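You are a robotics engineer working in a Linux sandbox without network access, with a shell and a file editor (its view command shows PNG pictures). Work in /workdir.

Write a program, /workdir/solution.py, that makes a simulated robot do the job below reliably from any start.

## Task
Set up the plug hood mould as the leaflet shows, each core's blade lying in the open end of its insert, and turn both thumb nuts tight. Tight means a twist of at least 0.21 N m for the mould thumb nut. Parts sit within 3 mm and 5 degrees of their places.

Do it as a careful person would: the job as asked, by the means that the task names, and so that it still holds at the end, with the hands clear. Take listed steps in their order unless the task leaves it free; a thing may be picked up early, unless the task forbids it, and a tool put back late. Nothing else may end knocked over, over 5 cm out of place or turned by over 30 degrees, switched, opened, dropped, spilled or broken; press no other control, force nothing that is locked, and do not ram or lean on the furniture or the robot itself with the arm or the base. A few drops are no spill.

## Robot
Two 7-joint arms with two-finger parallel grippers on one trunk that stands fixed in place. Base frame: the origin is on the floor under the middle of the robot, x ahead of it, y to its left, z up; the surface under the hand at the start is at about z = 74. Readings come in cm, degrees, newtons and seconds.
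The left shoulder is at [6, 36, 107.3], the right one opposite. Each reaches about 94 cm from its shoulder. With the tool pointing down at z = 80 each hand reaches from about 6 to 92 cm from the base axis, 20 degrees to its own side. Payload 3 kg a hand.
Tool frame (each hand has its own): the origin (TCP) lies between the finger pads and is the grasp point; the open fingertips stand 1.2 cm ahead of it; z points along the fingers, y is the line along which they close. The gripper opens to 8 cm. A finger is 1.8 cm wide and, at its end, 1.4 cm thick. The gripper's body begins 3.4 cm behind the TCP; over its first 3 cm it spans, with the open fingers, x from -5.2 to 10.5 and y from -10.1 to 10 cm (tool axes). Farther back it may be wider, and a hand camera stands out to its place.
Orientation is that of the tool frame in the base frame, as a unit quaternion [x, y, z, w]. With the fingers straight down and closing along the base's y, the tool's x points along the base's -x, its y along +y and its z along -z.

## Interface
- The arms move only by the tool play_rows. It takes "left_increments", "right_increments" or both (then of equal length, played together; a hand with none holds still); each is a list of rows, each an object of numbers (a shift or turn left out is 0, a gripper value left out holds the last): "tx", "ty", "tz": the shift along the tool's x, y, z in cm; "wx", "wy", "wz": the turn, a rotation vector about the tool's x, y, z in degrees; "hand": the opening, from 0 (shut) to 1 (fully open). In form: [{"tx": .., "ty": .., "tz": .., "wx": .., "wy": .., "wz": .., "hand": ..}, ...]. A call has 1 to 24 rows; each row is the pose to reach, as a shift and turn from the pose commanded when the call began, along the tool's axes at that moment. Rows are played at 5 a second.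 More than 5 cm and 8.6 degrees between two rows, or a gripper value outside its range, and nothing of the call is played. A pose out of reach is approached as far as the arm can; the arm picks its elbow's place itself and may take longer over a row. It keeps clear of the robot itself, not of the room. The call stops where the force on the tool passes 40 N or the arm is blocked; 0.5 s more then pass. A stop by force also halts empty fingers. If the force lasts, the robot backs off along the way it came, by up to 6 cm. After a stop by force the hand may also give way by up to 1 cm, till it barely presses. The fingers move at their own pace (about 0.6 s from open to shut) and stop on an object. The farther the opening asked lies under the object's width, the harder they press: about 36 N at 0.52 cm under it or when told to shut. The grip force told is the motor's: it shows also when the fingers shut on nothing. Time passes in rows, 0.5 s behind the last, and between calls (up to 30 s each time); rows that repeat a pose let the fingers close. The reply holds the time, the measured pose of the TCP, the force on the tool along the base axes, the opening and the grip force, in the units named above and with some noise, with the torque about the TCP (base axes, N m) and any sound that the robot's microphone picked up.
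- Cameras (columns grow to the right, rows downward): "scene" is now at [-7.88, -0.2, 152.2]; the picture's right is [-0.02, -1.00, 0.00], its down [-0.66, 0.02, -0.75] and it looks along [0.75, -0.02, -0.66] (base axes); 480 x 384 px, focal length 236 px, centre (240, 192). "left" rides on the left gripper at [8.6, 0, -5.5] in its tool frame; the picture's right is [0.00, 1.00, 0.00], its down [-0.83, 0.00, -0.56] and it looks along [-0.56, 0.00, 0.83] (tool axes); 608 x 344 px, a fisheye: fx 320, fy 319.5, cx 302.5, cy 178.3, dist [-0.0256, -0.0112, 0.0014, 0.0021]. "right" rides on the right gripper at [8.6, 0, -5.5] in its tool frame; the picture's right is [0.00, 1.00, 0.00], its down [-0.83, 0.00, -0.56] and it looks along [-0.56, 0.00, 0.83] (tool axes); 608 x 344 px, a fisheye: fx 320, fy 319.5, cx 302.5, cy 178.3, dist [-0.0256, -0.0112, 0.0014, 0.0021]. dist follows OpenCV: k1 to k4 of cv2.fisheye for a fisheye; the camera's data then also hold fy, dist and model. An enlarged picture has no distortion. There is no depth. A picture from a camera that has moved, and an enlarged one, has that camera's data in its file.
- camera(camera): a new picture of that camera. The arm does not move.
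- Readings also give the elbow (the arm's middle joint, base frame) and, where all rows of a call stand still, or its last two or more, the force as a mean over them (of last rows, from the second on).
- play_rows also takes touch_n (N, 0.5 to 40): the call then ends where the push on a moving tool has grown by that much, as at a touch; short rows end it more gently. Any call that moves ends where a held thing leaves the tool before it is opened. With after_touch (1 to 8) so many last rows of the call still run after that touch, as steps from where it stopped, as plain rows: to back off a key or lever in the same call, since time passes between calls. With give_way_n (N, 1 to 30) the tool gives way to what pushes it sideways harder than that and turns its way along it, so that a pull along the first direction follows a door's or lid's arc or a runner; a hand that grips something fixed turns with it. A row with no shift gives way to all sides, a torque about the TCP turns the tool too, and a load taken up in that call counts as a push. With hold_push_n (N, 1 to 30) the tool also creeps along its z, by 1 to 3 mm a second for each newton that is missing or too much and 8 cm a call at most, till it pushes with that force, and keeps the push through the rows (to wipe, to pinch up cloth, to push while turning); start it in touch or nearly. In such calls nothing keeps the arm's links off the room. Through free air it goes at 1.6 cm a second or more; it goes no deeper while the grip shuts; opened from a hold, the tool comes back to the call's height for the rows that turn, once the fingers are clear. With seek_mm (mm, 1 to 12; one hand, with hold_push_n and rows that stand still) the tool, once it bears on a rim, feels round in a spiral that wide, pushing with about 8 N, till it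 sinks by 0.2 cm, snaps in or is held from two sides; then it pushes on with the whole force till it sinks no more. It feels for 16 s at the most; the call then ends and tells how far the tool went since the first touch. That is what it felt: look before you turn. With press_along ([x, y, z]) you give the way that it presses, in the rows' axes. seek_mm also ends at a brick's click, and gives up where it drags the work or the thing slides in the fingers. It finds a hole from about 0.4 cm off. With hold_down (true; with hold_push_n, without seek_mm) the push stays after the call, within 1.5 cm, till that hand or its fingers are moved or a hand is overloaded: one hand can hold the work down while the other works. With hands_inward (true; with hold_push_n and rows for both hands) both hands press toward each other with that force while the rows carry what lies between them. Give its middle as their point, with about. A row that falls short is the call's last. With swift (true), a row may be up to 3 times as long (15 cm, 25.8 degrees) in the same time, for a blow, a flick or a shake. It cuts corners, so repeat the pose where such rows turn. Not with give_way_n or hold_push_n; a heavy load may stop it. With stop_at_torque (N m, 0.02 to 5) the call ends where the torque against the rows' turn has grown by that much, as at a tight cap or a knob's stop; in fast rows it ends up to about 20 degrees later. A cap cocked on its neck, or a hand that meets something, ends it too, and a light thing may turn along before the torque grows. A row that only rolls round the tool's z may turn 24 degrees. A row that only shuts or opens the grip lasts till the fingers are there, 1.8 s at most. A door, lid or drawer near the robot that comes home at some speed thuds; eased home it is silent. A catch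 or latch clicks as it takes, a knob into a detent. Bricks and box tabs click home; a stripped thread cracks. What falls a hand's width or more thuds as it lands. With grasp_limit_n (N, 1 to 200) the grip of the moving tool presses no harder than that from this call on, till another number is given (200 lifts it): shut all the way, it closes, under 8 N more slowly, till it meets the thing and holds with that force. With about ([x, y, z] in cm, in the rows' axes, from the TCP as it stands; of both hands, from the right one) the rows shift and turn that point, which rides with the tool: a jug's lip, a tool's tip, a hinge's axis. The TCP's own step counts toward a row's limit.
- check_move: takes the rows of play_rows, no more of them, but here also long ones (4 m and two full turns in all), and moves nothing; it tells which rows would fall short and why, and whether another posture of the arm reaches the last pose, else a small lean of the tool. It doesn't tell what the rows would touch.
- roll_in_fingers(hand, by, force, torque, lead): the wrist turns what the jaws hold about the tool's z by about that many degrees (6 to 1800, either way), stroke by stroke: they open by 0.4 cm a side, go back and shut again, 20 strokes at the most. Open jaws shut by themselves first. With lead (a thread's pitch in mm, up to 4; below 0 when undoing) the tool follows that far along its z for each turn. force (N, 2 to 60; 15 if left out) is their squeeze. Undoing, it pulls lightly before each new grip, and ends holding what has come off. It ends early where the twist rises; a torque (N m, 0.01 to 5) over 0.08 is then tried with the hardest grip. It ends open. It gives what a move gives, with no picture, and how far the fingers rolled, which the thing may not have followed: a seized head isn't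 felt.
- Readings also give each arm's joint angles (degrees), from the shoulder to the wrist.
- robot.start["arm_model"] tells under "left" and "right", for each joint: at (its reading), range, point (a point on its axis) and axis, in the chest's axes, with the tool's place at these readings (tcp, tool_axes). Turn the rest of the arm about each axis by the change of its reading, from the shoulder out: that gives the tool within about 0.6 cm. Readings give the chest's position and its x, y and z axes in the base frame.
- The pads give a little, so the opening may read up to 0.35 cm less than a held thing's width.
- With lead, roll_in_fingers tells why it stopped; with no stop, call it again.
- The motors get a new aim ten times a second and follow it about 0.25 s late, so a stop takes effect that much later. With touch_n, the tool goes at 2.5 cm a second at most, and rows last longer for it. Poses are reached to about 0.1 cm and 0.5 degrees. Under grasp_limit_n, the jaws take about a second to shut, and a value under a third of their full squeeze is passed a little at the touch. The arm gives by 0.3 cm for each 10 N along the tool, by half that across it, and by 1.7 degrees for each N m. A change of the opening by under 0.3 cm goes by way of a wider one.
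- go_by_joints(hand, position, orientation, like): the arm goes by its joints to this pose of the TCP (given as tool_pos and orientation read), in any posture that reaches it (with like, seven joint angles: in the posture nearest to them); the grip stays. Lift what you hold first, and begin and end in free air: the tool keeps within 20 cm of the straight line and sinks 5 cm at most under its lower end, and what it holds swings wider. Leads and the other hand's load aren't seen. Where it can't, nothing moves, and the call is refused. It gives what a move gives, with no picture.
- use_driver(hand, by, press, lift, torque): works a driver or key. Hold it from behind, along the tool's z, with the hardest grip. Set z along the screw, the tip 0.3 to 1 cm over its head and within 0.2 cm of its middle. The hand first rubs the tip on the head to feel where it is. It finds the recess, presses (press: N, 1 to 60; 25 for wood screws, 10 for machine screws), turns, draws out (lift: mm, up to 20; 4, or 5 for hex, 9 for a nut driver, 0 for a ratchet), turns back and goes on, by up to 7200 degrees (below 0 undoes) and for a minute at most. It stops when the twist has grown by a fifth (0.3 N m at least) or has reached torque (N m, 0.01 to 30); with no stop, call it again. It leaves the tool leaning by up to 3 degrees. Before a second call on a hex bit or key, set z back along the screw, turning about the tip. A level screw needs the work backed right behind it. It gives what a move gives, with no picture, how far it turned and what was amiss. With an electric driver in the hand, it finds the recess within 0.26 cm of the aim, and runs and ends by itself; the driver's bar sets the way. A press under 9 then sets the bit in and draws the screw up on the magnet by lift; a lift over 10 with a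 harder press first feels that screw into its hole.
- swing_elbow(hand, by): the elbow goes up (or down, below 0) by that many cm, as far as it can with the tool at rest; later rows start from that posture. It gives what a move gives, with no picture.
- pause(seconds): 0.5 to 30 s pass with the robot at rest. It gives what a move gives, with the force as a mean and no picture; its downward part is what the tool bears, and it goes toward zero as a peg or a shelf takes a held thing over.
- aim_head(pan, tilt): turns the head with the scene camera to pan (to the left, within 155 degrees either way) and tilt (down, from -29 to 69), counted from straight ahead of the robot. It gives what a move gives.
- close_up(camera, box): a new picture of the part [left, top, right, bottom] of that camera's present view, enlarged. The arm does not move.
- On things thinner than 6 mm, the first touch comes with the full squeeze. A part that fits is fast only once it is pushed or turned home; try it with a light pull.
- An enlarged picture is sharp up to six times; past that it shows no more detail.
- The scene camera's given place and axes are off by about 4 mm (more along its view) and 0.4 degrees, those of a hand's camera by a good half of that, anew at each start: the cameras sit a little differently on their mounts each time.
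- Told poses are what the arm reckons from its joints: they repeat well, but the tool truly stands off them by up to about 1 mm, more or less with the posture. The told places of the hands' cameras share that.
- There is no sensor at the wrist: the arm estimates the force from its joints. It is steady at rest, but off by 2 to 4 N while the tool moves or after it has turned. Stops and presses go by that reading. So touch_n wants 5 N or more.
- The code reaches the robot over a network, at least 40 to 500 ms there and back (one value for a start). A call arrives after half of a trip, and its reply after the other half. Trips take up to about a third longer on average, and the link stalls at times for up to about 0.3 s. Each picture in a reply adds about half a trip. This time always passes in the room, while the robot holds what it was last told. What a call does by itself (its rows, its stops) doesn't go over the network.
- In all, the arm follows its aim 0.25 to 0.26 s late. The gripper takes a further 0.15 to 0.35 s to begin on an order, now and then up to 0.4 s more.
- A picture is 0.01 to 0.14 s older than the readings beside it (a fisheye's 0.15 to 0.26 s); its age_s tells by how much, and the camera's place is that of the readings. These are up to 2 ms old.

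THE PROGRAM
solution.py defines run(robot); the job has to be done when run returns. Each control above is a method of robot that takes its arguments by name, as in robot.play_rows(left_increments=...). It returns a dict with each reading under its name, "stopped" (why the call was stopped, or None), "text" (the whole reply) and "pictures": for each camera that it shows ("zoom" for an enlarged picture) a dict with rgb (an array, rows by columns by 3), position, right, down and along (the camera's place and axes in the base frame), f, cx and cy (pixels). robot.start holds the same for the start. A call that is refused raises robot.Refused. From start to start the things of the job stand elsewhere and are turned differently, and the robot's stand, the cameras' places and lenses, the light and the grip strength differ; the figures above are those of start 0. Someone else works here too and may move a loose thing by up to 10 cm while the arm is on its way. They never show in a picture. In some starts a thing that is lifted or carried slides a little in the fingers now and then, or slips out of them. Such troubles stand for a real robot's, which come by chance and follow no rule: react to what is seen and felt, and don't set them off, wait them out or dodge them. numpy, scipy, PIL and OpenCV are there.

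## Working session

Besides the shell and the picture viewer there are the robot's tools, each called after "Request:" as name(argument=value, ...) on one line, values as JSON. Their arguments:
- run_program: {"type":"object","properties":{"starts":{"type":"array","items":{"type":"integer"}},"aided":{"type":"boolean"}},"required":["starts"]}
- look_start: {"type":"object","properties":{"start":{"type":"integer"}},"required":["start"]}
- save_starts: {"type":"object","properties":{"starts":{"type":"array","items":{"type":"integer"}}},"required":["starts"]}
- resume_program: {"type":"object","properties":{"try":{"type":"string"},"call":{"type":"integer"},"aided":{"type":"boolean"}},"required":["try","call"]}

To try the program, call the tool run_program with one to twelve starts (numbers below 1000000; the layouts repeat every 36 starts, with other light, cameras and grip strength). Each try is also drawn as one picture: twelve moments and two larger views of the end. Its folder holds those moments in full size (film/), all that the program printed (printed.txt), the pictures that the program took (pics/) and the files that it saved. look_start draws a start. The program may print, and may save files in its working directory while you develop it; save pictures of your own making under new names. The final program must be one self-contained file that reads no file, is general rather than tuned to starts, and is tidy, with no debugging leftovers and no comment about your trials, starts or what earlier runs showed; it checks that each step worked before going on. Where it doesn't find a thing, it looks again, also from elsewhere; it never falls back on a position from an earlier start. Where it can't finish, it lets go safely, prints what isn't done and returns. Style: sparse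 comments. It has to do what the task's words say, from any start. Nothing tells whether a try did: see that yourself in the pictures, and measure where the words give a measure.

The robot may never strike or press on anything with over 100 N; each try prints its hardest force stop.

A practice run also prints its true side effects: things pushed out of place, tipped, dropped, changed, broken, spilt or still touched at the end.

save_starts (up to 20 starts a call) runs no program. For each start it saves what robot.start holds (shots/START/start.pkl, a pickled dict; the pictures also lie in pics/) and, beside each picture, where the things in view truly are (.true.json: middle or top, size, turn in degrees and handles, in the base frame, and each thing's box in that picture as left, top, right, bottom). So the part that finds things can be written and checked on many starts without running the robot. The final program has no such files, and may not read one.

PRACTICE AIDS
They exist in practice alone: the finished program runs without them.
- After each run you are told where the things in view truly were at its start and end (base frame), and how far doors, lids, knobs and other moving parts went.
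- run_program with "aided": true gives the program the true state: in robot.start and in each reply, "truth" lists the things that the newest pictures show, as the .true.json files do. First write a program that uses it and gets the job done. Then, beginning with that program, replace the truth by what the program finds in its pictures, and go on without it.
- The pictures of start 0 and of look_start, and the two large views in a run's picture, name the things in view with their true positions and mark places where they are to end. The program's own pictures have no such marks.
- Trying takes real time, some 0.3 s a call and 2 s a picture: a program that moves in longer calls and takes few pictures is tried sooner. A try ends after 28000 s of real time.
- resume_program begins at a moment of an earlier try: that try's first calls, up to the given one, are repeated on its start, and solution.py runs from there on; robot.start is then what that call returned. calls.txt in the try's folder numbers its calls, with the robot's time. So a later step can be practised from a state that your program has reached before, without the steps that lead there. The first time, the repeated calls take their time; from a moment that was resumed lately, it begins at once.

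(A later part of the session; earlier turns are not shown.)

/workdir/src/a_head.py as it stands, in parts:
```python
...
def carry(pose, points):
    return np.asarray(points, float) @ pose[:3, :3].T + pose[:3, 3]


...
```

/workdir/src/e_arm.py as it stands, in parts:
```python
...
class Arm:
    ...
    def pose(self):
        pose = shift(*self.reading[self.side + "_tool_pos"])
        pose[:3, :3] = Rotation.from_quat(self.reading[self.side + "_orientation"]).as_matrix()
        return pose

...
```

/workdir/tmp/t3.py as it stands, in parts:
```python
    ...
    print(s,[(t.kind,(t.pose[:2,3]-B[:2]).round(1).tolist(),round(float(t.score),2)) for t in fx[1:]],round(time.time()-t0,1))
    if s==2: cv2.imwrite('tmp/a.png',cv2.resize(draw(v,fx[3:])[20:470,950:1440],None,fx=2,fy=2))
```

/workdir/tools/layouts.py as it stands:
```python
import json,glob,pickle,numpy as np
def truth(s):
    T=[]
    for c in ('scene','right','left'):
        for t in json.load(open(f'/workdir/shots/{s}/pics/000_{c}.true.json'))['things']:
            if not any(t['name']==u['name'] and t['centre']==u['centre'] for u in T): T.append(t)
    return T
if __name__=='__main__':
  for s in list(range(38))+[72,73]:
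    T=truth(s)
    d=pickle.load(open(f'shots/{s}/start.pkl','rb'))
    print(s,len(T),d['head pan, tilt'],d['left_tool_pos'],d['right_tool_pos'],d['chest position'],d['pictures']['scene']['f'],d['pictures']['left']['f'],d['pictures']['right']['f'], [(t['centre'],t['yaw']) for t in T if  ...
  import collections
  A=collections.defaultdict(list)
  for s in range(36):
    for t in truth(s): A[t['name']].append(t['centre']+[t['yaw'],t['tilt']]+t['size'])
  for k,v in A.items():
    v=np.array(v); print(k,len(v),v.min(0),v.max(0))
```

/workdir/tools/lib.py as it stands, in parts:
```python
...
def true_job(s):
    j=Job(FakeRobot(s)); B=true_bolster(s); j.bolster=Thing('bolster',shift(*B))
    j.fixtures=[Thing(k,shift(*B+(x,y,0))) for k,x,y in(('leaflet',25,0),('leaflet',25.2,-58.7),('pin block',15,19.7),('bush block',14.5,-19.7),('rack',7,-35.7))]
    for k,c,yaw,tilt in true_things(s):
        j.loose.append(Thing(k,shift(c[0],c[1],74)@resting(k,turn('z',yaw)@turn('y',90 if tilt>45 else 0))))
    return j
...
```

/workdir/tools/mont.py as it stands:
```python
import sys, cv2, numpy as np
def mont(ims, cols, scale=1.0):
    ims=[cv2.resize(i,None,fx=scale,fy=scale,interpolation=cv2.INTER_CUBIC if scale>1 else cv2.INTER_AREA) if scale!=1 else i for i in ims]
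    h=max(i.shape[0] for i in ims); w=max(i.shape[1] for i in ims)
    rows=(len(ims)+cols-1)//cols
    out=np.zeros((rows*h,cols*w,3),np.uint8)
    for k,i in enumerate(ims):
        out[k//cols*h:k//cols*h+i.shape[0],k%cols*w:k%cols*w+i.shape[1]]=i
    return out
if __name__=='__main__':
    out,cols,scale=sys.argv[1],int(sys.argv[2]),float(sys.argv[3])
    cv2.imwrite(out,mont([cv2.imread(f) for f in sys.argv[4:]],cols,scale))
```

```bash
cd /workdir && cat src/g_job.py src/z_dev.py tools/lib.py tools/rep.py tmp/plan_all.py tmp/t1.py
```

```text
# ---------------------------------------------------------------- the job

LOOKALIKES = {"brass insert": "copper insert", "copper insert": "brass insert", "wide core": "slim core",
              "slim core": "wide core", "thumb nut": "sprue bush", "sprue bush": "thumb nut"}
UPRIGHT = [("x", 0)]


def flattened(thing, level):
    return Thing(thing.kind, shift(*thing.pose[:2, 3], level) @ turn("z", heading(thing.pose)), thing.score)


class Job(Bench):
    def __init__(self, robot):
        super().__init__([Arm(robot, "left"), Arm(robot, "right")])
        self.robot, self.head_mend = robot, np.eye(4)
        self.load = None  # the held part, posed in the tool's frame

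    # ---- moving

    def travel(self, arm, goal, opening=None):
        if self.active not in (None, arm):
            self.park()
        self.active = arm
        near = np.vstack([fingers(arm.opening)[::3], fingers(opening or arm.opening)[1::3]])
        if self.load:
            near = np.vstack([near, carry(self.load.pose, np.vstack([self.load.shape.corners, self.load.shape.points]))])
        stopped = arm.play(self.route(arm, goal, near) + [goal] * 2, opening)
        distance, angle = separation(arm.pose, goal)
        if stopped or distance > 1 or angle > 5:
            raise Setback(stopped or "the arm fell short")

    def park(self):
        if self.active:
            self.travel(self.active, self.active.home)
            self.active = None

    # ---- finding

    def overview(self):
        lens = self.robot.start["pictures"]["scene"]
        size = np.array(lens["rgb"].shape[1::-1]) * lens["f"] / 1060
        middles = grid([0, -0.95, 0.95], [-0.46, 0.47]) * size + (lens["cx"], lens["cy"])
        return stitch([self.robot.close_up(camera="scene", box=np.r_[at - size / 2, at + size / 2].tolist())["pictures"]["zoom"]
                       for at in middles])

    def begin(self):
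        for arm in self.arms:
            arm.play(between(arm.pose, arm.home, 4))
        self.robot.aim_head(pan=0, tilt=46)
        picture = self.overview()
        view, ahead = View(picture), np.array([66, 0, self.level])
        sighting = (find_fixture(view, "bolster", range(-30, 31, 2), ahead, (24, 36), rise=0.5)
                    or find_fixture(view, "bolster", range(0, 360, 2), ahead, (36, 60), rise=0.5))
        if not sighting:
            raise Setback("the bolster is not in sight")
        self.bolster = flattened(sighting, self.level)
        self.map_fixtures(view)
        self.loose = []
        levels = [self.calibrate_hand(arm) for arm in self.arms[::-1]]
        self.level = np.mean(levels)
        self.bolster = flattened(self.bolster, self.level)
        self.head_mend, _ = calibrate([view], [sighting], self.bolster, [0.4, 0.4, 0.6] + [0.007] * 3, [0.03] * 3 + [1e-3] * 3)
        self.survey(picture)

    def calibrate_hand(self, arm):
        """Learns how the hand's camera truly sits by looking at the bolster from all round. Gives the bench's height."""
        views, sightings = [], []
        for yaw, pitch, distance in ((-50, 0, 19), (0, 0, 18), (60, -15, 21), (120, 25, 17)):
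            attitude = turn("z", -arm.sign * yaw) @ DOWN @ turn("y", pitch)
            middle = carry(self.bolster.pose, (0, 2 * arm.sign, SLAB_TOP))
            self.travel(arm, shift(*middle - carry(attitude @ arm.mount, UP * distance)) @ attitude, 8)
            view = arm.look(middle, 14)
            sighting = find_fixture(view, "bolster", heading(self.bolster.pose) + np.arange(-2, 3), self.bolster.pose[:3, 3],
                                    (2.5, 2.5), rise=0.3, lean=0.005)
            if sighting:
                views.append(view)
                sightings.append(sighting)
                self.bolster = flattened(sighting, self.level)
        if len(views) < 3:
            raise Setback(f"the {arm.side} hand's camera does not make out the bolster")
        arm.mend, bolster = calibrate(views, sightings, self.bolster, [0.25] * 3 + [0.005] * 3, [1, 1, 0.07, 1e-3, 1e-3, 0.05])
        self.bolster = flattened(bolster, self.level)
        return bolster.pose[2, 3]

    def map_fixtures(self, view):
        centre, yaws = carry(self.bolster.pose, (8, -5, 0)), heading(self.bolster.pose) + np.arange(-9, 10, 3)
        found = [find_fixture(view, kind, yaws, centre, (24, 48)) for kind in ("pin block", "bush block", "rack")]
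        self.fixtures = find_leaflets(view, self.bolster) + [thing for thing in found if thing]

    def survey(self, picture):
        view = View(picture, self.head_mend)
        self.map_fixtures(view)
        wanted = Counter(PARTS) - Counter(seat.kind for seat in self.done)
        centre, found = carry(self.bolster.pose, (-2, 0, 0)), []
        for kind in wanted:
            rests = RESTS[kind][:2] if kind in ("guide pin", "sprue bush") else UPRIGHT
            found += candidates(view, kind, rests, centre, (36, 42), self.standing)
        self.loose = choose(found, wanted, view.eye)

    def jaws(self, arm):
        return [Thing("palm", arm.pose)] + [Thing("finger", arm.pose @ turn("z", a) @ shift(y=arm.opening / 2)) for a in (0, 180)]

    def inspect(self, arm, thing):
        """Takes a close look at a loose part and notes how it lies."""
        self.loose.remove(thing)
        view = arm.look(thing.middle, min(thing.shape.radius + 2.5, 11))
        centre, blockers = np.r_[thing.middle[:2], self.level], self.standing + self.loose + self.jaws(arm)
        found = [settle([view], guess, blockers, rise=0.05)
                 for kind in {thing.kind, LOOKALIKES.get(thing.kind, thing.kind)} for rest in RESTS.get(kind, UPRIGHT)
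                 for guess in sweep_around(view, kind, attitudes_of(kind, rest), centre, 1.5, 0.15)]
        found += [settle([view], guess, blockers, rise=0.05) for guess in reversals(found)]
        best = choose(found, PARTS, view.eye)[:1]
        self.loose += best
        if not best or best[0].kind != thing.kind:
            raise Setback(f"the {thing.kind} is not where it was seen")
        return best[0]

    # ---- handling

    def approach(self, seat):
        """Brings a hand over a part for the seat. Gives the move to make with it."""
        things = [thing for thing in self.loose if thing.kind == seat.kind]
        for looks in range(5):
            moves = [move for move in (self.plan(thing, seat) for thing in things) if move]
            if not moves:
                raise Setback(f"no {seat.kind} is within reach" if things else f"no {seat.kind} is in sight")
            move = min(moves, key=lambda m: m.cost)
            distance, angle = separation(move.arm.pose, shift(z=HOVER) @ move.pick)
            if looks and distance < 1.5 and angle < 17:
                return move
            self.travel(move.arm, shift(z=HOVER) @ move.pick, max(move.opening, 5))
            things = [self.inspect(move.arm, move.thing)]
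        raise Setback(f"the {seat.kind} looks different each time")

    def pick(self, move):
        arm, thing = move.arm, move.thing
        arm.play(between(arm.pose, shift(z=HOVER - 1) @ move.pick, 1) + [shift(z=HOVER - 1) @ move.pick] * 3, move.opening)
        if arm.feel(move.pick, 0.5, 9) and separation(arm.pose, move.pick)[0] > 0.3:
            raise Setback(f"the fingers met something on the way to the {thing.kind}")
        arm.glide(move.pick)
        arm.set_opening(0)
        if not -0.45 < arm.opening - move.hold.width < 0.25:
            raise Setback(f"the jaws did not close on the {thing.kind}")
        self.loose.remove(thing)
        off = untwist(inverse(arm.pose) @ move.pick) * (1, 0, 1, 0, 1, 0)
        self.load = Thing(thing.kind, twist(off) @ inverse(move.hold.pose))
        arm.glide(shift(z=3) @ arm.pose, 1)

    def let_go(self, arm, opening):
        arm.set_opening(opening)
        self.load = None
        arm.glide(shift(z=HOVER) @ arm.pose, 0.8)

    def set_down(self, move):
        arm, goal = move.arm, move.target @ inverse(self.load.pose)
        self.travel(arm, shift(z=1) @ goal)
        arm.feel(shift(z=-0.1) @ goal, 0.15)
        self.loose.append(Thing(move.thing.kind, move.target))
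        self.let_go(arm, move.release)

    def aim(self, arm, seat):
        """Looks at the held part and its seat together. Gives the pose of the bolster as this hand sees it."""
        tool, load, jaws = arm.pose, self.load, self.jaws(arm)
        view = arm.look(carry(tool @ load.pose, (0, 0, 0.3)), 7)
        base = self.seated[[s.kind for s in self.done].index("top plate")] if seat.kind == "sprue bush" else self.bolster
        spot, held = carry(self.bolster.pose @ seat.pose, UP * seat.depth), Thing(load.kind, tool @ load.pose)
        others = [thing for thing in [self.bolster] + self.seated if thing.kind != base.kind] + jaws

        def model(x):
            back = inverse(view.pose)
            return [(view, base.shape, back @ about(spot, twist(x[:6])) @ base.pose, others + [held]),
                    (view, load.shape, back @ tool @ about(UP * PAD, twist(x[6:])) @ load.pose, others + [base])]

        x = adjust(model, [0.2, 0.2, 0.08, 0.003, 0.003, 0.01, 0.08, 0.08, 0.06, 0.008, 0.01, 0.008], (0.35, 0.25, 0.15, 0.1, 0.07))
        self.load = Thing(load.kind, about(UP * PAD, twist(x[6:])) @ load.pose)
        self.load.score = support(view, Thing(load.kind, tool @ self.load.pose), others + [base])[0]
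        note("aim", x * np.tile([1, 1, 1, 57.3, 57.3, 57.3], 2), self.load.score, view=view,
             things=[Thing(load.kind, tool @ self.load.pose), Thing(base.kind, about(spot, twist(x[:6])) @ base.pose)])
        return about(spot, twist(x[:6] * (1, 1, 1, 0, 0, 1))) @ self.bolster.pose

    def insert(self, move, seat):
        arm, place = move.arm, inverse(self.bolster.pose) @ move.target
        self.travel(arm, shift(z=seat.depth + 0.9) @ move.target @ inverse(self.load.pose))
        for _ in range(4):
            bolster = self.aim(arm, seat)
            goal = bolster @ place @ inverse(self.load.pose)
            arm.glide(shift(z=seat.depth + 0.3) @ goal, 0.4)
            arm.feel(shift(z=-0.2) @ goal, 0.12)
            short = arm.pose[2, 3] - goal[2, 3]
            note("short", short, arm.pose[:3, 3] - goal[:3, 3])
            if short < {"top plate": 0.8, "thumb nut": 2.6}.get(seat.kind, 0.3):
                return
            arm.glide(shift(z=seat.depth + 0.5) @ goal, 0.5)
        raise Setback(f"the {seat.kind} does not go in")

    def screw(self, arm):
        for _ in range(8):
            arm.reading = self.robot.roll_in_fingers(hand=arm.side, by=1800, force=15, torque=0.3, lead=1.25)
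            note(arm.reading["text"])
            if arm.reading["stopped"]:
                return

    def install(self, seat):
        for _ in range(4):
            move = self.approach(seat)
            self.pick(move)
            if move.staging:
                self.set_down(move)
                continue
            self.insert(move, seat)
            if seat.kind == "thumb nut":
                self.screw(move.arm)
            self.let_go(move.arm, move.release)
            self.done.append(seat)
            return


def run(robot):
    job = Job(robot)
    job.begin()
    for seat in SEATS[len(job.done):]:
        job.install(seat)
    job.park()


# ================================================================ development only
import pickle, time, os, traceback
np.set_printoptions(precision=2, suppress=True, linewidth=220)
_S = dict(call=0, n=0, log=[], job=None)


def _fmt(a):
    if isinstance(a, Thing):
        return "%s%s h%.0f t%.0f s%.2f e%.1f" % (a.kind, np.round(a.middle, 2), heading(a.pose), a.tilt, a.score, a.evidence)
    if isinstance(a, Move):
        return "Move(%s c%.2f w%.1f hc%.1f open%.1f/%.1f pick y%.0f l%.0f end y%.0f l%.0f%s)" % (
            a.arm.side, a.cost, a.hold.width, a.hold.cost, a.opening, a.release, heading(a.pick @ DOWN), lean_of(a.pick),
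            heading(a.target @ a.hold.pose @ DOWN), lean_of(a.target @ a.hold.pose), " STAGE" if a.staging else "")
    if isinstance(a, Seat):
        return "%s@%.1f" % (a.kind, a.pose[1, 3])
    if isinstance(a, Arm):
        return a.side
    if isinstance(a, (float, np.floating)):
        return "%.3f" % a
    if isinstance(a, (list, tuple)):
        return "[" + "; ".join(map(_fmt, a)) + "]"
    if isinstance(a, np.ndarray) and a.shape == (4, 4):
        return str(untwist(a) * [1, 1, 1, 57.3, 57.3, 57.3])
    return "{..}" if isinstance(a, (dict, View)) else str(a)


def note(*args, view=None, things=()):
    tag = ""
    if view is not None:
        im = (255 * (np.clip(view.rgb[:, :, ::-1], 0, 255) / 255.) ** .7).astype(np.uint8).copy()
        for i, t in enumerate(things):
            for u in np.round(traced(view, t.shape, inverse(view.pose) @ t.pose)[1]).astype(int):
                im[u[1]:u[1] + 1 + (view.size[0] < 700), u[0]:u[0] + 1 + (view.size[0] < 700)] = (0, 255, 0) if i == 0 or len(things) > 3 else (0, 0, 255)
        _S["n"] += 1
        tag = "v%03d_%03d_%s.jpg" % (_S["call"], _S["n"], args[0])
        cv2.putText(im, tag[:-4], (4, 20), 0, .7, (0, 255, 255), 2)
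        cv2.imwrite(tag, im)
    print("#%d" % _S["call"], *map(_fmt, args), tag, flush=True)


def _trace(cls, name):
    f = getattr(cls, name)

    def g(self, *a, **k):
        t0 = time.process_time()
        try:
            r = f(self, *a, **k)
        except Setback as e:
            note("!!", name, *a, "SETBACK:", e)
            raise
        note(name, *a, "->", r, "(%.1fs)" % (time.process_time() - t0))
        return r
    setattr(cls, name, g)


for _n in "plan inspect calibrate_hand install pick insert confirm recover".split():
    if hasattr(Job, _n):
        _trace(Job, _n)
_install = Job.install


def _install_saved(self, seat):
    pickle.dump(dict(mend=[a.mend for a in self.arms], head=self.head_mend, level=self.level, bolster=self.bolster.pose,
                     fixtures=[(t.kind, t.pose) for t in self.fixtures], loose=[(t.kind, t.pose, t.score) for t in self.loose],
                     done=len(self.done), active=self.active and self.active.side), open("state_%03d.pkl" % _S["call"], "wb"))
    note("=====", seat)
    return _install(self, seat)


Job.install = _install_saved
_choose = choose
_look = Arm.look


def _look_kept(self, *a, **k):
    _S["view"] = _look(self, *a, **k)
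    return _S["view"]


Arm.look = _look_kept


def choose(found, wanted, eye, *a, **k):
    r = _choose(found, wanted, eye, *a, **k)
    if "view" in _S and np.allclose(eye, _S["view"].eye):
        note("look", sorted(found, key=lambda t: -t.evidence * t.score)[:3], view=_S["view"], things=r[:1])
    else:
        note("found", r)
    return r


class _Spy:
    def __init__(self, robot):
        self._r, self.start, self.Refused = robot, robot.start, robot.Refused

    def __getattr__(self, name):
        def call(**k):
            _S["call"] += 1
            r = getattr(self._r, name)(**k)
            _S["log"].append((name, k, {a: b for a, b in r.items() if a != "pictures"},
                              {c: {a: b for a, b in p.items() if a != "rgb"} for c, p in (r.get("pictures") or {}).items()}))
            side = k.get("hand") or next((s for s in ("left", "right") if s + "_increments" in k), None)
            if side and side + "_tool_pos" in r:
                rows = k.get(side + "_increments", [{}])
                print("   .%d %s %s n%d %s t%.0f" % (_S["call"], name[:4], side[0], len(rows), {a: b for a, b in k.items() if "incr" not in a and a != "hand"} or "", r["time_s"]),
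                      r[side + "_tool_pos"], "F", r[side + "_contact_force"], "w", r[side + "_gripper_width"], r[side + "_gripper_force"],
                      "q", np.round(r[side + "_joint angles"]).astype(int).tolist(), r["stopped"] or "", flush=True)
            return r
        return call


_run = run


def run(robot):
    spy = _Spy(robot)
    if RESUME:
        st = pickle.loads(RESUME)
        spy.start = st["start"]

        def begin(self):
            for a, m in zip(self.arms, st["mend"]):
                a.mend, a.reading = m, robot.start
            self.head_mend, self.level, self.bolster = st["head"], st["level"], Thing("bolster", st["bolster"])
            self.fixtures, self.loose = [Thing(*t) for t in st["fixtures"]], [Thing(*t) for t in st["loose"]]
            self.done, self.active = SEATS[:st["done"]], next((a for a in self.arms if a.side == st["active"]), None)
        Job.begin = begin
        _S["call"] = RESUME_CALL
    t0 = time.time()
    try:
        _run(spy)
    except Exception:
        print(traceback.format_exc())
    print("END calls", _S["call"], "cpu %.0f real %.0f" % (time.process_time(), time.time() - t0))
    pickle.dump((spy.start, _S["log"]), open("log.pkl", "wb"))
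import pickle,sys,time,glob,json
sys.path.insert(0,'/workdir/tools')
for _f in sorted(glob.glob('/workdir/src/[a-y]_*.py')): exec(compile(open(_f).read(),_f,'exec'))
from mont import mont
from layouts import truth
np.set_printoptions(precision=2,suppress=True,linewidth=200)
NAMES={'brass cavity insert':'brass insert','copper cavity insert':'copper insert','wide core pin':'wide core','slim core pin':'slim core','guide pin':'guide pin','mould top plate':'top plate','sprue bush':'sprue bush','mould thumb nut':'thumb nut'}
def true_things(s):
    return [(NAMES[t['name']],np.array(t['centre']),t['yaw']+90,t['tilt']) for t in truth(s%36) if t['name'] in NAMES]
def true_bolster(s):
    T=truth(s%36)
    for n,d in(('mould bolster',(0,0)),('guide rod',(9.5,-32.9)),('return spring',(3,-32.9)),('nylon spacer',(-3,-32.9))):
        c=[t['centre'] for t in T if t['name']==n]
        if c: c=max(c,key=lambda c:c[1]); return np.array([c[0]-d[0],c[1]-d[1],74.])
def draw(view,things,im=None,col=(0,255,0),label=True):
    if im is None: im=(255*(np.clip(view.rgb[:,:,::-1],0,255)/255.)**.75).astype(np.uint8).copy()
    for t in things:
        for u in np.round(traced(view,t.shape,inverse(view.pose)@t.pose)[1]).astype(int): im[u[1],u[0]]=col
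        u=view.project(t.middle).astype(int)
        if label: cv2.putText(im,'%s %.2f'%(t.kind[:5],t.score),(int(u[0])-25,int(u[1])-22),0,0.4,(0,255,255),1)
    return im
def old_mosaic(s):
    V=pickle.load(open(f'/workdir/runs/008_start{s}/survey.pkl','rb')); I=[p['rgb'].astype(np.float32) for p in V]
    def g(a,b): return np.median((a.sum(1)+1)/(b.sum(1)+1))
    I[1]*=g(I[4][0],I[1][-1]); I[0]*=g(I[1][:,0],I[0][:,-1]); I[2]*=g(I[1][:,-1],I[2][:,0]); I[3]*=g(I[4][:,0],I[3][:,-1]); I[5]*=g(I[4][:,-1],I[5][:,0])
    return dict(V[0],rgb=np.vstack([np.hstack(I[:3]),np.hstack(I[3:])]))
def note(*a,**k): pass
exec(open('/workdir/src/z_dev.py').read().split('def note(')[0])
class FakeRobot:
    Refused=RuntimeError
    def __init__(s,n): s.start=pickle.load(open(f'/workdir/shots/{n}/start.pkl','rb'))
def true_job(s):
    j=Job(FakeRobot(s)); B=true_bolster(s); j.bolster=Thing('bolster',shift(*B))
    j.fixtures=[Thing(k,shift(*B+(x,y,0))) for k,x,y in(('leaflet',25,0),('leaflet',25.2,-58.7),('pin block',15,19.7),('bush block',14.5,-19.7),('rack',7,-35.7))]
    for k,c,yaw,tilt in true_things(s):
        j.loose.append(Thing(k,shift(c[0],c[1],74)@resting(k,turn('z',yaw)@turn('y',90 if tilt>45 else 0))))
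    return j
def restore(run,call):
    """Job as it was at the last saved state before call, with the readings of that call."""
    start,log=pickle.load(open(f'/workdir/runs/{run}/log.pkl','rb'))
    r=FakeRobot(0); r.start=start; j=Job(r)
    f=[f for f in sorted(glob.glob(f'/workdir/runs/{run}/state_*.pkl')) if int(f[-7:-4])<=call][-1]; st=pickle.load(open(f,'rb'))
    for a,m in zip(j.arms,st['mend']):
        a.mend=m; a.reading=[l[2] for l in log[:call] if 'left_tool_pos' in l[2]][-1]
    j.head_mend,j.level,j.bolster=st['head'],st['level'],Thing('bolster',st['bolster'])
    j.fixtures,j.loose=[Thing(*t) for t in st['fixtures']],[Thing(*t) for t in st['loose']]
    j.done,j.active=SEATS[:st['done']],next((a for a in j.arms if a.side==st['active']),None); j.log=log
    return j
def picture(run,call):
    d=json.load(open(f'/workdir/runs/{run}/pics/{call:03d}_zoom.json')); log=pickle.load(open(f'/workdir/runs/{run}/log.pkl','rb'))[1]
    return dict(log[call-1][3]['zoom'],rgb=cv2.imread(f'/workdir/runs/{run}/pics/{call:03d}_zoom.png')[:,:,::-1])
def rep(f,*pairs):
    p='/workdir/src/'+f; s=open(p).read()
    for a,b in zip(pairs[::2],pairs[1::2]):
        assert s.count(a)==1,(f,s.count(a),a)
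        s=s.replace(a,b)
    open(p,'w').write(s)
def span(f,a,b,new):
    p='/workdir/src/'+f; s=open(p).read(); i=s.index(a); j=s.index(b,i+1) if b else len(s)
    open(p,'w').write(s[:i]+new+s[j:])
exec(open('/workdir/tools/lib.py').read())
def put(arm,pose,opening=None):
    q=arm.posture(pose); arm.reading=dict(arm.reading); r=arm.reading
    r[arm.side+'_tool_pos']=pose[:3,3]; r[arm.side+'_orientation']=Rotation.from_matrix(pose[:3,:3]).as_quat()
    if q is not None: r[arm.side+'_joint angles']=np.degrees(q)
    if opening: r[arm.side+'_gripper_width']=opening
def play(arm,poses,opening=None,**k):
    Z.append(max(p[2,3] for p in poses)-max(poses[0][2,3],poses[-1][2,3])); put(arm,poses[-1],opening)
Arm.play=play
for s in eval(sys.argv[1]):
    j=true_job(s); t0=time.time(); out=[]
    for a in j.arms: put(a,a.home)
    for seat in SEATS:
        for n in range(4):
            ms=[(j.plan(t,seat),t) for t in j.loose if t.kind==seat.kind]
            if not any(m for m,t in ms):
                print(s,'NO PLAN',_fmt(ms[0][1])); j.loose.remove(ms[0][1]); break
            m=min([m for m,t in ms if m],key=lambda m:m.cost); Z=[]; err=''
            try: j.travel(m.arm,shift(z=HOVER)@m.pick,5)
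            except Setback as e: err+=' TO PICK: %s'%e
            put(m.arm,shift(z=3)@m.pick,m.hold.width); j.active=m.arm; j.loose.remove(m.thing); j.load=Thing(seat.kind,inverse(m.hold.pose))
            try: j.travel(m.arm,shift(z=1 if m.staging else seat.depth+.9)@m.target@m.hold.pose)
            except Setback as e: err+=' TO SEAT: %s'%e
            j.load=None; put(m.arm,shift(z=HOVER)@m.target@m.hold.pose,m.release)
            if len(sys.argv)>2 or m.cost>2.5 or err or max(Z+[0])>9: print(s,_fmt(m.thing)[:-11],_fmt(m),np.round(Z),err)
            if not m.staging: break
            j.loose.append(Thing(seat.kind,m.target))
        j.done.append(seat)
    print(s,'time %.0f'%(time.time()-t0),flush=True)
exec(open('/workdir/tools/lib.py').read())
for s in range(int(sys.argv[1]),12,2):
    t0=time.time(); v=View(old_mosaic(s)); B=true_bolster(s)
    b=find_fixture(v,'bolster',range(-30,31,2),np.array([66,0,74.]),(24,36),rise=.5)
    mend,b=calibrate([v],[b],Thing('bolster',shift(*B)),[.4,.4,.6,.007,.007,.007],[1e-3]*3+[1e-4]*3); v.pose=v.told@mend
    fx=[b]+find_leaflets(v,b)+[find_fixture(v,k,range(-6,7,2),B+(8,-5,0),(24,48)) for k in('pin block','bush block','rack')]
    print(s,[(t.kind,(t.pose[:2,3]-B[:2]).round(1).tolist(),round(float(t.score),2)) for t in fx[1:]],round(time.time()-t0,1))
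    TT=true_things(s); al=[]
    for k in PARTS:
        al+=candidates(v,k,RESTS.get(k,[('x',0)])[:2 if k in('guide pin','sprue bush') else 1],B+(-2,0,0),(30,42),fx)
    ch=choose(al,PARTS,.3); got=set(); line=''
    for r in ch:
        dd,j=min((np.linalg.norm(r.middle[:2]-u[1][:2]),j) for j,u in enumerate(TT))
        ok=dd<.5 and TT[j][0]==r.kind and abs(r.tilt-TT[j][3])<20
        line+=' %s%.2f/%.0f'%(r.kind[:2],r.score,r.evidence)
        if ok: got.add(j)
        else: print('   FALSE',r.kind,r.middle-B,round(r.tilt),round(r.score,2),round(r.evidence,1),TT[j][0],round(dd,1))
    print('  ',line,round(time.time()-t0,1))
    for j,u in enumerate(TT):
        if j not in got: print('   MISS',u[0],u[1]-B,[(round(r.score,2),round(r.evidence,1)) for r in al if r.kind==u[0] and np.linalg.norm(r.middle[:2]-u[1][:2])<.5])
```

```bash
cd /workdir
cat tmp/plan.txt | grep -v time | cut -c1-200; grep -n "top plate" runs/010_start10/printed.txt | cut -c1-200 | head; grep -A12 "inspect.*top plate" runs/010_start10/printed.txt | cut -c1-170
```

```text
1 wide core[ 83.4 -14.   75.6] h115 t0 Move(right c3.96 w5.2 hc0.5 open7.4/6.4 pick y25 l10 end y15 l10 STAGE) [0. 0. 4.] 
1 wide core[ 83.2 -26.6  75.6] h160 t0 Move(right c8.38 w1.6 hc3.4 open3.8/2.8 pick y-20 l25 end y165 l20 STAGE) [0. 2.] 
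1 thumb nut[84.2   9.5  74.78] h-20 t0 Move(left c3.91 w3.0 hc0.0 open5.2/4.2 pick y-15 l10 end y-15 l10 STAGE) [0. 0. 3.] 
1 thumb nut[84.2  -0.2  74.78] h-75 t0 Move(left c5.38 w3.0 hc0.0 open5.2/4.2 pick y165 l30 end y-135 l30 STAGE) [0. 4.] 
2 thumb nut[84.   -2.1  74.78] h163 t0 Move(right c4.51 w3.0 hc0.0 open5.2/4.2 pick y15 l20 end y15 l20 STAGE) [0. 3.] 
3 brass insert[71.  19.1 75. ] h173 t0 Move(left c2.56 w4.0 hc1.0 open6.2/5.2 pick y83 l10 end y-90 l10) [1. 5.] 
3 NO PLAN top plate[81.1  0.3 74.8] h-4 t0 s0.00 e0.0
3 thumb nut[88.9  11.1  74.78] h-16 t0 Move(left c5.84 w3.0 hc0.0 open5.2/4.2 pick y165 l30 end y-135 l30 STAGE) [0. 0. 3.] 
4 thumb nut[81.5   2.2  74.78] h-159 t0 Move(left c3.81 w3.0 hc0.0 open5.2/4.2 pick y-30 l20 end y-30 l20 STAGE) [0. 3.] 
5 brass insert[60.8  7.  75. ] h5 t0 Move(right c3.45 w2.4 hc0.0 open4.6/3.6 pick y5 l10 end y15 l10 STAGE) [0. 1.] 
5 thumb nut[84.3  -3.5  74.78] h89 t0 Move(right c4.32 w3.0 hc0.0 open5.2/4.2 pick y15 l20 end y15 l20 STAGE) [0. 2.] 
6 brass insert[66.6 10.8 75. ] h-94 t0 Move(left c2.54 w4.0 hc0.1 open5.4/5.2 pick y176 l0 end y-90 l0) [0. 0. 4.] 
6 NO PLAN sprue bush[ 74.1  -37.9   75.39] h-91 t90 s0.00 e0.0
6 thumb nut[ 82.1  -11.4   74.78] h-96 t0 Move(right c3.17 w3.0 hc0.0 open5.2/4.2 pick y30 l10 end y30 l10 STAGE) [0. 3.] 
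6 thumb nut[81.4  -0.5  74.78] h-143 t0 Move(right c3.97 w3.0 hc0.0 open5.2/4.2 pick y30 l20 end y30 l20 STAGE) [0. 2.] 
7 slim core[ 67.9 -32.   75.6] h130 t0 Move(right c5.99 w5.2 hc1.1 open6.6/6.4 pick y40 l30 end y15 l30 STAGE) [0. 7.] 
7 NO PLAN slim core[ 86.6 -31.2  75.6] h155 t0 s0.00 e0.0
7 thumb nut[80.8  -3.5  74.78] h-94 t0 Move(right c3.36 w3.0 hc0.0 open5.2/4.2 pick y30 l10 end y30 l10 STAGE) [0. 4.] 
8 guide pin[86.1  6.3 76.1] h106 t0 Move(left c2.51 w1.2 hc0.0 open3.4/2.4 pick y165 l20 end y-90 l20) [0. 0. 3.] 
8 NO PLAN top plate[80.  -6.  74.8] h0 t0 s0.00 e0.0
8 thumb nut[85.4  22.1  74.78] h-179 t0 Move(left c3.41 w3.0 hc0.0 open5.2/4.2 pick y0 l10 end y0 l10 STAGE) [0. 0. 4.] 
8 thumb nut[87.8  -8.4  74.78] h-71 t0 Move(right c5.30 w3.0 hc0.0 open5.2/4.2 pick y-165 l30 end y135 l30 STAGE) [0. 3.] 
9 copper insert[52.4  9.8 75. ] h-177 t0 Move(left c2.65 w4.0 hc1.0 open6.2/5.2 pick y-87 l10 end y90 l10) [0. 2.] 
9 wide core[ 59.  -26.1  75.6] h59 t0 Move(right c0.61 w1.6 hc0.0 open3.8/2.8 pick y59 l0 end y0 l0) [3.]  TO PICK: there is no clear way for the arm
9 slim core[82.3  5.2 75.6] h-27 t0 Move(left c1.86 w1.6 hc0.0 open3.8/2.0 pick y153 l10 end y180 l10) [0. 2.]  TO PICK: there is no clear way for the arm
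11 thumb nut[83.4  -9.1  74.78] h147 t0 Move(right c3.37 w3.0 hc0.0 open5.2/4.2 pick y15 l10 end y15 l10 STAGE) [0. 3.] 
11 thumb nut[83.2   5.3  74.78] h136 t0 Move(left c4.09 w3.0 hc0.0 open5.2/4.2 pick y-15 l20 end y-15 l20 STAGE) [0. 0. 2.] 
12 thumb nut[80.9  -5.1  74.78] h-90 t0 Move(right c3.30 w3.0 hc0.0 open5.2/4.2 pick y30 l10 end y30 l10 STAGE) [0. 3.] 
13 NO PLAN wide core[ 88.3 -37.   75.6] h149 t0 s0.00 e0.0
13 thumb nut[83.6  21.5  74.78] h141 t0 Move(left c3.25 w3.0 hc0.0 open5.2/4.2 pick y-0 l10 end y0 l10 STAGE) [0. 0. 3.] 
13 thumb nut[80.9   0.4  74.78] h-58 t0 Move(right c3.96 w3.0 hc0.0 open5.2/4.2 pick y30 l20 end y30 l20 STAGE) [0. 2.] 
14 slim core[ 84.6 -12.6  75.6] h94 t0 Move(right c4.34 w1.6 hc0.8 open3.8/2.8 pick y4 l10 end y-0 l10 STAGE) [0. 0. 3.] 
14 thumb nut[83.9   1.7  74.78] h19 t0 Move(left c4.98 w3.0 hc0.0 open5.2/4.2 pick y-15 l20 end y-15 l20 STAGE) [0. 0. 2.] 
15 brass insert[69.  18.1 75. ] h-8 t0 Move(left c2.87 w4.0 hc0.1 open4.8/5.2 pick y-98 l0 end y-90 l0) [0. 0. 4.] 
15 thumb nut[81.9  -1.   74.78] h41 t0 Move(right c3.93 w3.0 hc0.0 open5.2/4.2 pick y30 l20 end y15 l20 STAGE) [0. 3.] 
16 slim core[ 88.5 -32.2  75.6] h-81 t0 Move(right c7.07 w1.6 hc3.0 open3.8/2.8 pick y-81 l18 end y-30 l10 STAGE) [1. 4.] 
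16 NO PLAN top plate[79.8 -6.2 74.8] h-3 t0 s0.00 e0.0
16 sprue bush[86.7   6.4  75.22] h89 t0 Move(left c4.10 w2.8 hc0.6 open4.2/4.0 pick y165 l30 end y150 l30) [0. 0. 1.] 
16 NO PLAN thumb nut[87.1  -1.8  74.78] h-22 t0 s0.00 e0.0
17 wide core[ 81.8 -13.1  75.6] h-93 t0 Move(right c3.51 w5.2 hc0.5 open7.4/6.4 pick y-3 l10 end y0 l10 STAGE) [0. 3.] 
17 thumb nut[82.4   7.9  74.78] h14 t0 Move(left c3.60 w3.0 hc0.0 open5.2/4.2 pick y-15 l10 end y-15 l10 STAGE) [0. 0. 3.] 
18 thumb nut[80.5   4.4  74.78] h170 t0 Move(left c3.49 w3.0 hc0.0 open5.2/4.2 pick y-15 l10 end y-15 l10 STAGE) [0. 0. 3.] 
19 thumb nut[ 73.3  -37.2   74.78] h155 t0 Move(right c3.33 w3.0 hc0.0 open5.2/4.2 pick y-75 l10 end y-30 l10 STAGE) [0. 3.] 
19 thumb nut[83.3   0.7  74.78] h16 t0 Move(left c4.68 w3.0 hc0.0 open5.2/4.2 pick y-15 l20 end y-15 l20 STAGE) [0. 0. 2.] 
20 brass insert[67.5 13.2 75. ] h161 t0 Move(left c2.60 w4.0 hc1.0 open6.2/5.2 pick y71 l10 end y-90 l10) [0. 0. 5.] 
20 thumb nut[81.6  -7.9  74.78] h-147 t0 Move(right c3.24 w3.0 hc0.0 open5.2/4.2 pick y30 l10 end y30 l10 STAGE) [0. 3.] 
20 thumb nut[82.    3.7  74.78] h154 t0 Move(left c3.93 w3.0 hc0.0 open5.2/4.2 pick y-15 l10 end y-15 l10 STAGE) [0. 0. 3.] 
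21 thumb nut[82.9  -6.2  74.78] h100 t0 Move(right c3.69 w3.0 hc0.0 open5.2/4.2 pick y15 l10 end y15 l10 STAGE) [0. 3.] 
22 slim core[ 83.7 -36.2  75.6] h53 t0 Move(right c3.00 w1.6 hc0.0 open3.8/2.0 pick y53 l0 end y0 l0) [0. 0. 3.] 
22 thumb nut[86.3  21.   74.78] h138 t0 Move(left c3.66 w3.0 hc0.0 open5.2/4.2 pick y-0 l10 end y0 l10 STAGE) [0. 0. 6.] 
23 wide core[ 68.7 -28.8  75.6] h173 t0 Move(right c4.27 w5.2 hc0.5 open7.4/6.4 pick y83 l10 end y15 l10 STAGE) [0. 0. 2.] 
23 slim core[ 86.7 -26.5  75.6] h-133 t0 Move(right c7.41 w1.6 hc3.0 open3.8/2.8 pick y47 l18 end y75 l10 STAGE) [0. 5.] 
23 thumb nut[81.2   0.   74.78] h93 t0 Move(right c4.03 w3.0 hc0.0 open5.2/4.2 pick y30 l20 end y15 l20 STAGE) [0. 4.] 
24 thumb nut[82.5  -8.1  74.78] h97 t0 Move(right c3.29 w3.0 hc0.0 open5.2/4.2 pick y30 l10 end y30 l10 STAGE) [0. 3.] 
24 thumb nut[81.2   7.6  74.78] h-54 t0 Move(left c3.40 w3.0 hc0.0 open5.2/4.2 pick y-15 l10 end y-15 l10 STAGE) [0. 0. 3.] 
25 NO PLAN guide pin[66.8 19.5 74.6] h-158 t90 s0.00 e0.0
25 thumb nut[83.1   5.2  74.78] h-86 t0 Move(left c4.08 w3.0 hc0.0 open5.2/4.2 pick y-15 l20 end y-15 l20 STAGE) [0. 0. 2.] 
25 NO PLAN thumb nut[ 86.7  -27.1   74.78] h122 t0 s0.00 e0.0
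26 brass insert[64.5 16.5 75. ] h-81 t0 Move(left c3.38 w2.4 hc0.0 open4.6/3.6 pick y-81 l0 end y-90 l0 STAGE) [0. 0. 1.] 
26 wide core[83.  -6.6 75.6] h95 t0 Move(right c4.27 w5.2 hc0.5 open7.4/6.4 pick y-175 l20 end y135 l20 STAGE) [0. 3.] 
26 guide pin[84.7  3.6 76.1] h100 t0 Move(left c2.73 w1.2 hc0.0 open3.4/2.4 pick y150 l20 end y-90 l20) [0. 0. 2.] 
26 thumb nut[82.1   8.3  74.78] h88 t0 Move(left c3.30 w3.0 hc0.0 open5.2/4.2 pick y-30 l10 end y-30 l10 STAGE) [0. 3.] 
28 sprue bush[86.5  -1.9  75.22] h-77 t0 Move(right c4.09 w2.8 hc0.6 open5.0/4.0 pick y30 l30 end y30 l30) [0. 0. 2.] 
28 thumb nut[85.   12.5  74.78] h-106 t0 Move(left c3.89 w3.0 hc0.0 open5.2/4.2 pick y-15 l10 end y-15 l10 STAGE) [0. 0. 4.] 
28 NO PLAN thumb nut[88.    3.9  74.78] h11 t0 s0.00 e0.0
29 NO PLAN guide pin[77.9 23.2 74.6] h-73 t90 s0.00 e0.0
29 top plate[79.5 -1.8 74.8] h0 t0 Move(right c4.97 w4.4 hc0.0 open6.6/5.6 pick y90 l20 end y90 l20 STAGE) [0. 0. 3.] 
29 sprue bush[86.3   3.8  75.22] h47 t0 Move(left c3.86 w2.8 hc0.6 open5.0/4.0 pick y-30 l30 end y-30 l30) [0. 0. 3.] 
29 thumb nut[90.3  25.8  74.78] h-124 t0 Move(left c4.48 w3.0 hc0.0 open5.2/4.2 pick y-0 l20 end y-15 l20 STAGE) [0. 0. 5.] 
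30 top plate[71.7 -1.8 74.8] h-1 t0 Move(left c3.00 w4.4 hc0.0 open5.2/5.6 pick y-91 l0 end y-90 l0) [0. 2.] 
31 thumb nut[81.7   5.7  74.78] h-2 t0 Move(left c3.63 w3.0 hc0.0 open5.2/4.2 pick y-15 l10 end y-15 l10 STAGE) [0. 0. 3.] 
32 sprue bush[83.5  -5.8  75.22] h5 t0 Move(right c2.56 w2.8 hc0.6 open5.0/4.0 pick y-0 l20 end y0 l20) [0. 0. 1.] 
32 thumb nut[81.6  -0.3  74.78] h-14 t0 Move(right c3.91 w3.0 hc0.0 open5.2/4.2 pick y30 l20 end y15 l20 STAGE) [0. 3.] 
33 guide pin[88.3 -9.4 76.1] h-121 t0 Move(right c3.02 w1.2 hc0.0 open3.4/2.4 pick y-165 l30 end y-90 l30) [0. 0. 2.] 
33 NO PLAN thumb nut[77.    0.4  74.78] h-153 t0 s0.00 e0.0
34 thumb nut[83.2   5.2  74.78] h-85 t0 Move(left c4.13 w3.0 hc0.0 open5.2/4.2 pick y-15 l20 end y-30 l20 STAGE) [0. 0. 2.] 
35 NO PLAN wide core[ 93.5 -33.5  75.6] h-175 t0 s0.00 e0.0
35 NO PLAN top plate[83.2 -4.5 74.8] h-175 t0 s0.00 e0.0
17:#29 found [top plate[72.72 -6.98 74.79] h1 t0 s0.89 e64.3; copper insert[64.42 18.8  74.99] h-14 t0 s0.72 e13.2; slim core[ 48.77 -13.61  75.59] h-79 t0 s0.75 e12.7; slim core[ 62.35 -29.93  75.59]
248:#173 ===== top plate@0.0 
249:#173 plan top plate[72.72 -6.98 74.79] h1 t0 s0.89 e64.3 top plate@0.0 -> Move(right c1.30 w4.4 hc0.0 open5.8/5.6 pick y91 l0 end y90 l0) (0.2s) 
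251:#175 look [top plate[72.73 -6.97 74.88] h1 t0 s0.92 e43.8] v175_022_look.jpg
252:#175 inspect right top plate[72.72 -6.98 74.79] h1 t0 s0.89 e64.3 -> top plate[72.73 -6.97 74.88] h1 t0 s0.92 e43.8 (0.1s) 
253:#175 plan top plate[72.73 -6.97 74.88] h1 t0 s0.92 e43.8 top plate@0.0 -> Move(right c1.27 w4.4 hc0.0 open5.8/5.6 pick y91 l0 end y90 l0) (0.2s) 
266:#185 insert Move(right c1.27 w4.4 hc0.0 open5.8/5.6 pick y91 l0 end y90 l0) top plate@0.0 -> None (0.1s) 
269:#187 install top plate@0.0 -> None (0.6s) 
#175 inspect right top plate[72.72 -6.98 74.79] h1 t0 s0.89 e64.3 -> top plate[72.73 -6.97 74.88] h1 t0 s0.92 e43.8 (0.1s) 
#175 plan top plate[72.73 -6.97 74.88] h1 t0 s0.92 e43.8 top plate@0.0 -> Move(right c1.27 w4.4 hc0.0 open5.8/5.6 pick y91 l0 end y90 l0) (0.2s) 
   .176 play r n4  t401 [72.72, -6.93, 81.02] F [-0.3, -0.8, -1.2] w 5.8 0.2 q [14, 52, 12, 80, -12, 49, -60] 
   .177 play r n11 {'touch_n': 9} t404 [72.72, -6.97, 75.92] F [-0.3, -0.1, 0.3] w 5.8 0.0 q [15, 57, 11, 78, -13, 46, -61] 
   .178 play r n2  t405 [72.74, -6.99, 75.95] F [0.0, -0.1, 0.0] w 5.8 0.1 q [15, 57, 11, 78, -13, 46, -61] 
   .179 play r n1  t407 [72.73, -6.99, 75.94] F [-1.3, -1.3, -0.3] w 4.39 35.1 q [15, 57, 11, 78, -13, 46, -60] 
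   .180 play r n5  t409 [72.73, -6.98, 78.97] F [0.6, 0.5, -4.1] w 4.39 34.9 q [15, 54, 12, 79, -13, 48, -61] 
#180 pick Move(right c1.27 w4.4 hc0.0 open5.8/5.6 pick y91 l0 end y90 l0) -> None (0.0s) 
   .181 play r n10  t412 [64.34, -6.09, 83.54] F [0.4, -0.1, -1.5] w 4.39 34.9 q [15, 37, 14, 102, -12, 42, -55] 
#182 aim [-0.06  0.    0.   -0.    0.01 -0.03 -0.03 -0.01  0.03  0.05 -0.02 -0.1 ] 0.879 v182_023_aim.jpg
   .183 play r n3  t414 [64.32, -6.1, 83.02] F [0.4, -0.5, -2.5] w 4.39 35.3 q [14, 38, 14, 103, -12, 40, -55] 
   .184 play r n20 {'touch_n': 7} t418 [64.3, -6.09, 80.62] F [0.0, 2.1, -3.2] w 4.39 35.6 q [15, 40, 13, 102, -13, 39, -54] 
   .185 play r n13 {'touch_n': 7} t422 [64.24, -6.11, 79.35] F [-0.4, -0.8, -3.2] w 4.39 34.8 q [16, 42, 12, 101, -14, 38, -54] stopped in row 13 (right hand): the force 
```

```bash
cd /workdir && cat > tmp/t5.py <<'E'
exec(open('/workdir/tools/lib.py').read())
def top(j,hi=(),tools=()):
    im=np.full((520,700,3),255,np.uint8)
    px=lambda p:np.c_[350-(p[:,1]+2)*8,520-(p[:,0]-42)*8].astype(np.int32)
    for t in j.standing+j.loose:
        for n,o,lo,h in t.shape.solids:
            c=t.shape.corners; c=c[((c>=lo-1e-6)&(c<=h+1e-6)).all(1)]
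            w=carry(t.pose,c); z=w[:,2].max()-74
            cv2.polylines(im,[cv2.convexHull(px(w))],True,(0,0,255) if t in hi else (255,0,0) if z>10 else (0,0,0),2 if z>10 else 1)
    return im
if __name__=='__main__':
    F=[]
    for s,k,xy in [(3,'top',0),(35,'top',0),(6,'sprue',0),(7,'slim',0),(13,'wide',0),(25,'nut',0),(33,'nut',0),(29,'pin',0),(16,'slim',0)]:
        j=true_job(s); im=top(j,[t for t in j.loose if k in t.kind]); cv2.putText(im,'%d B%s'%(s,j.bolster.pose[:2,3]),(5,510),0,.8,(0,0,0),2)
        F.append(im)
    cv2.imwrite('tmp/a.png',np.vstack([np.hstack(F[i:i+3]) for i in (0,3,6)]))
E
OMP_NUM_THREADS=1 python3 tmp/t5.py
```

```text
(no output)
```

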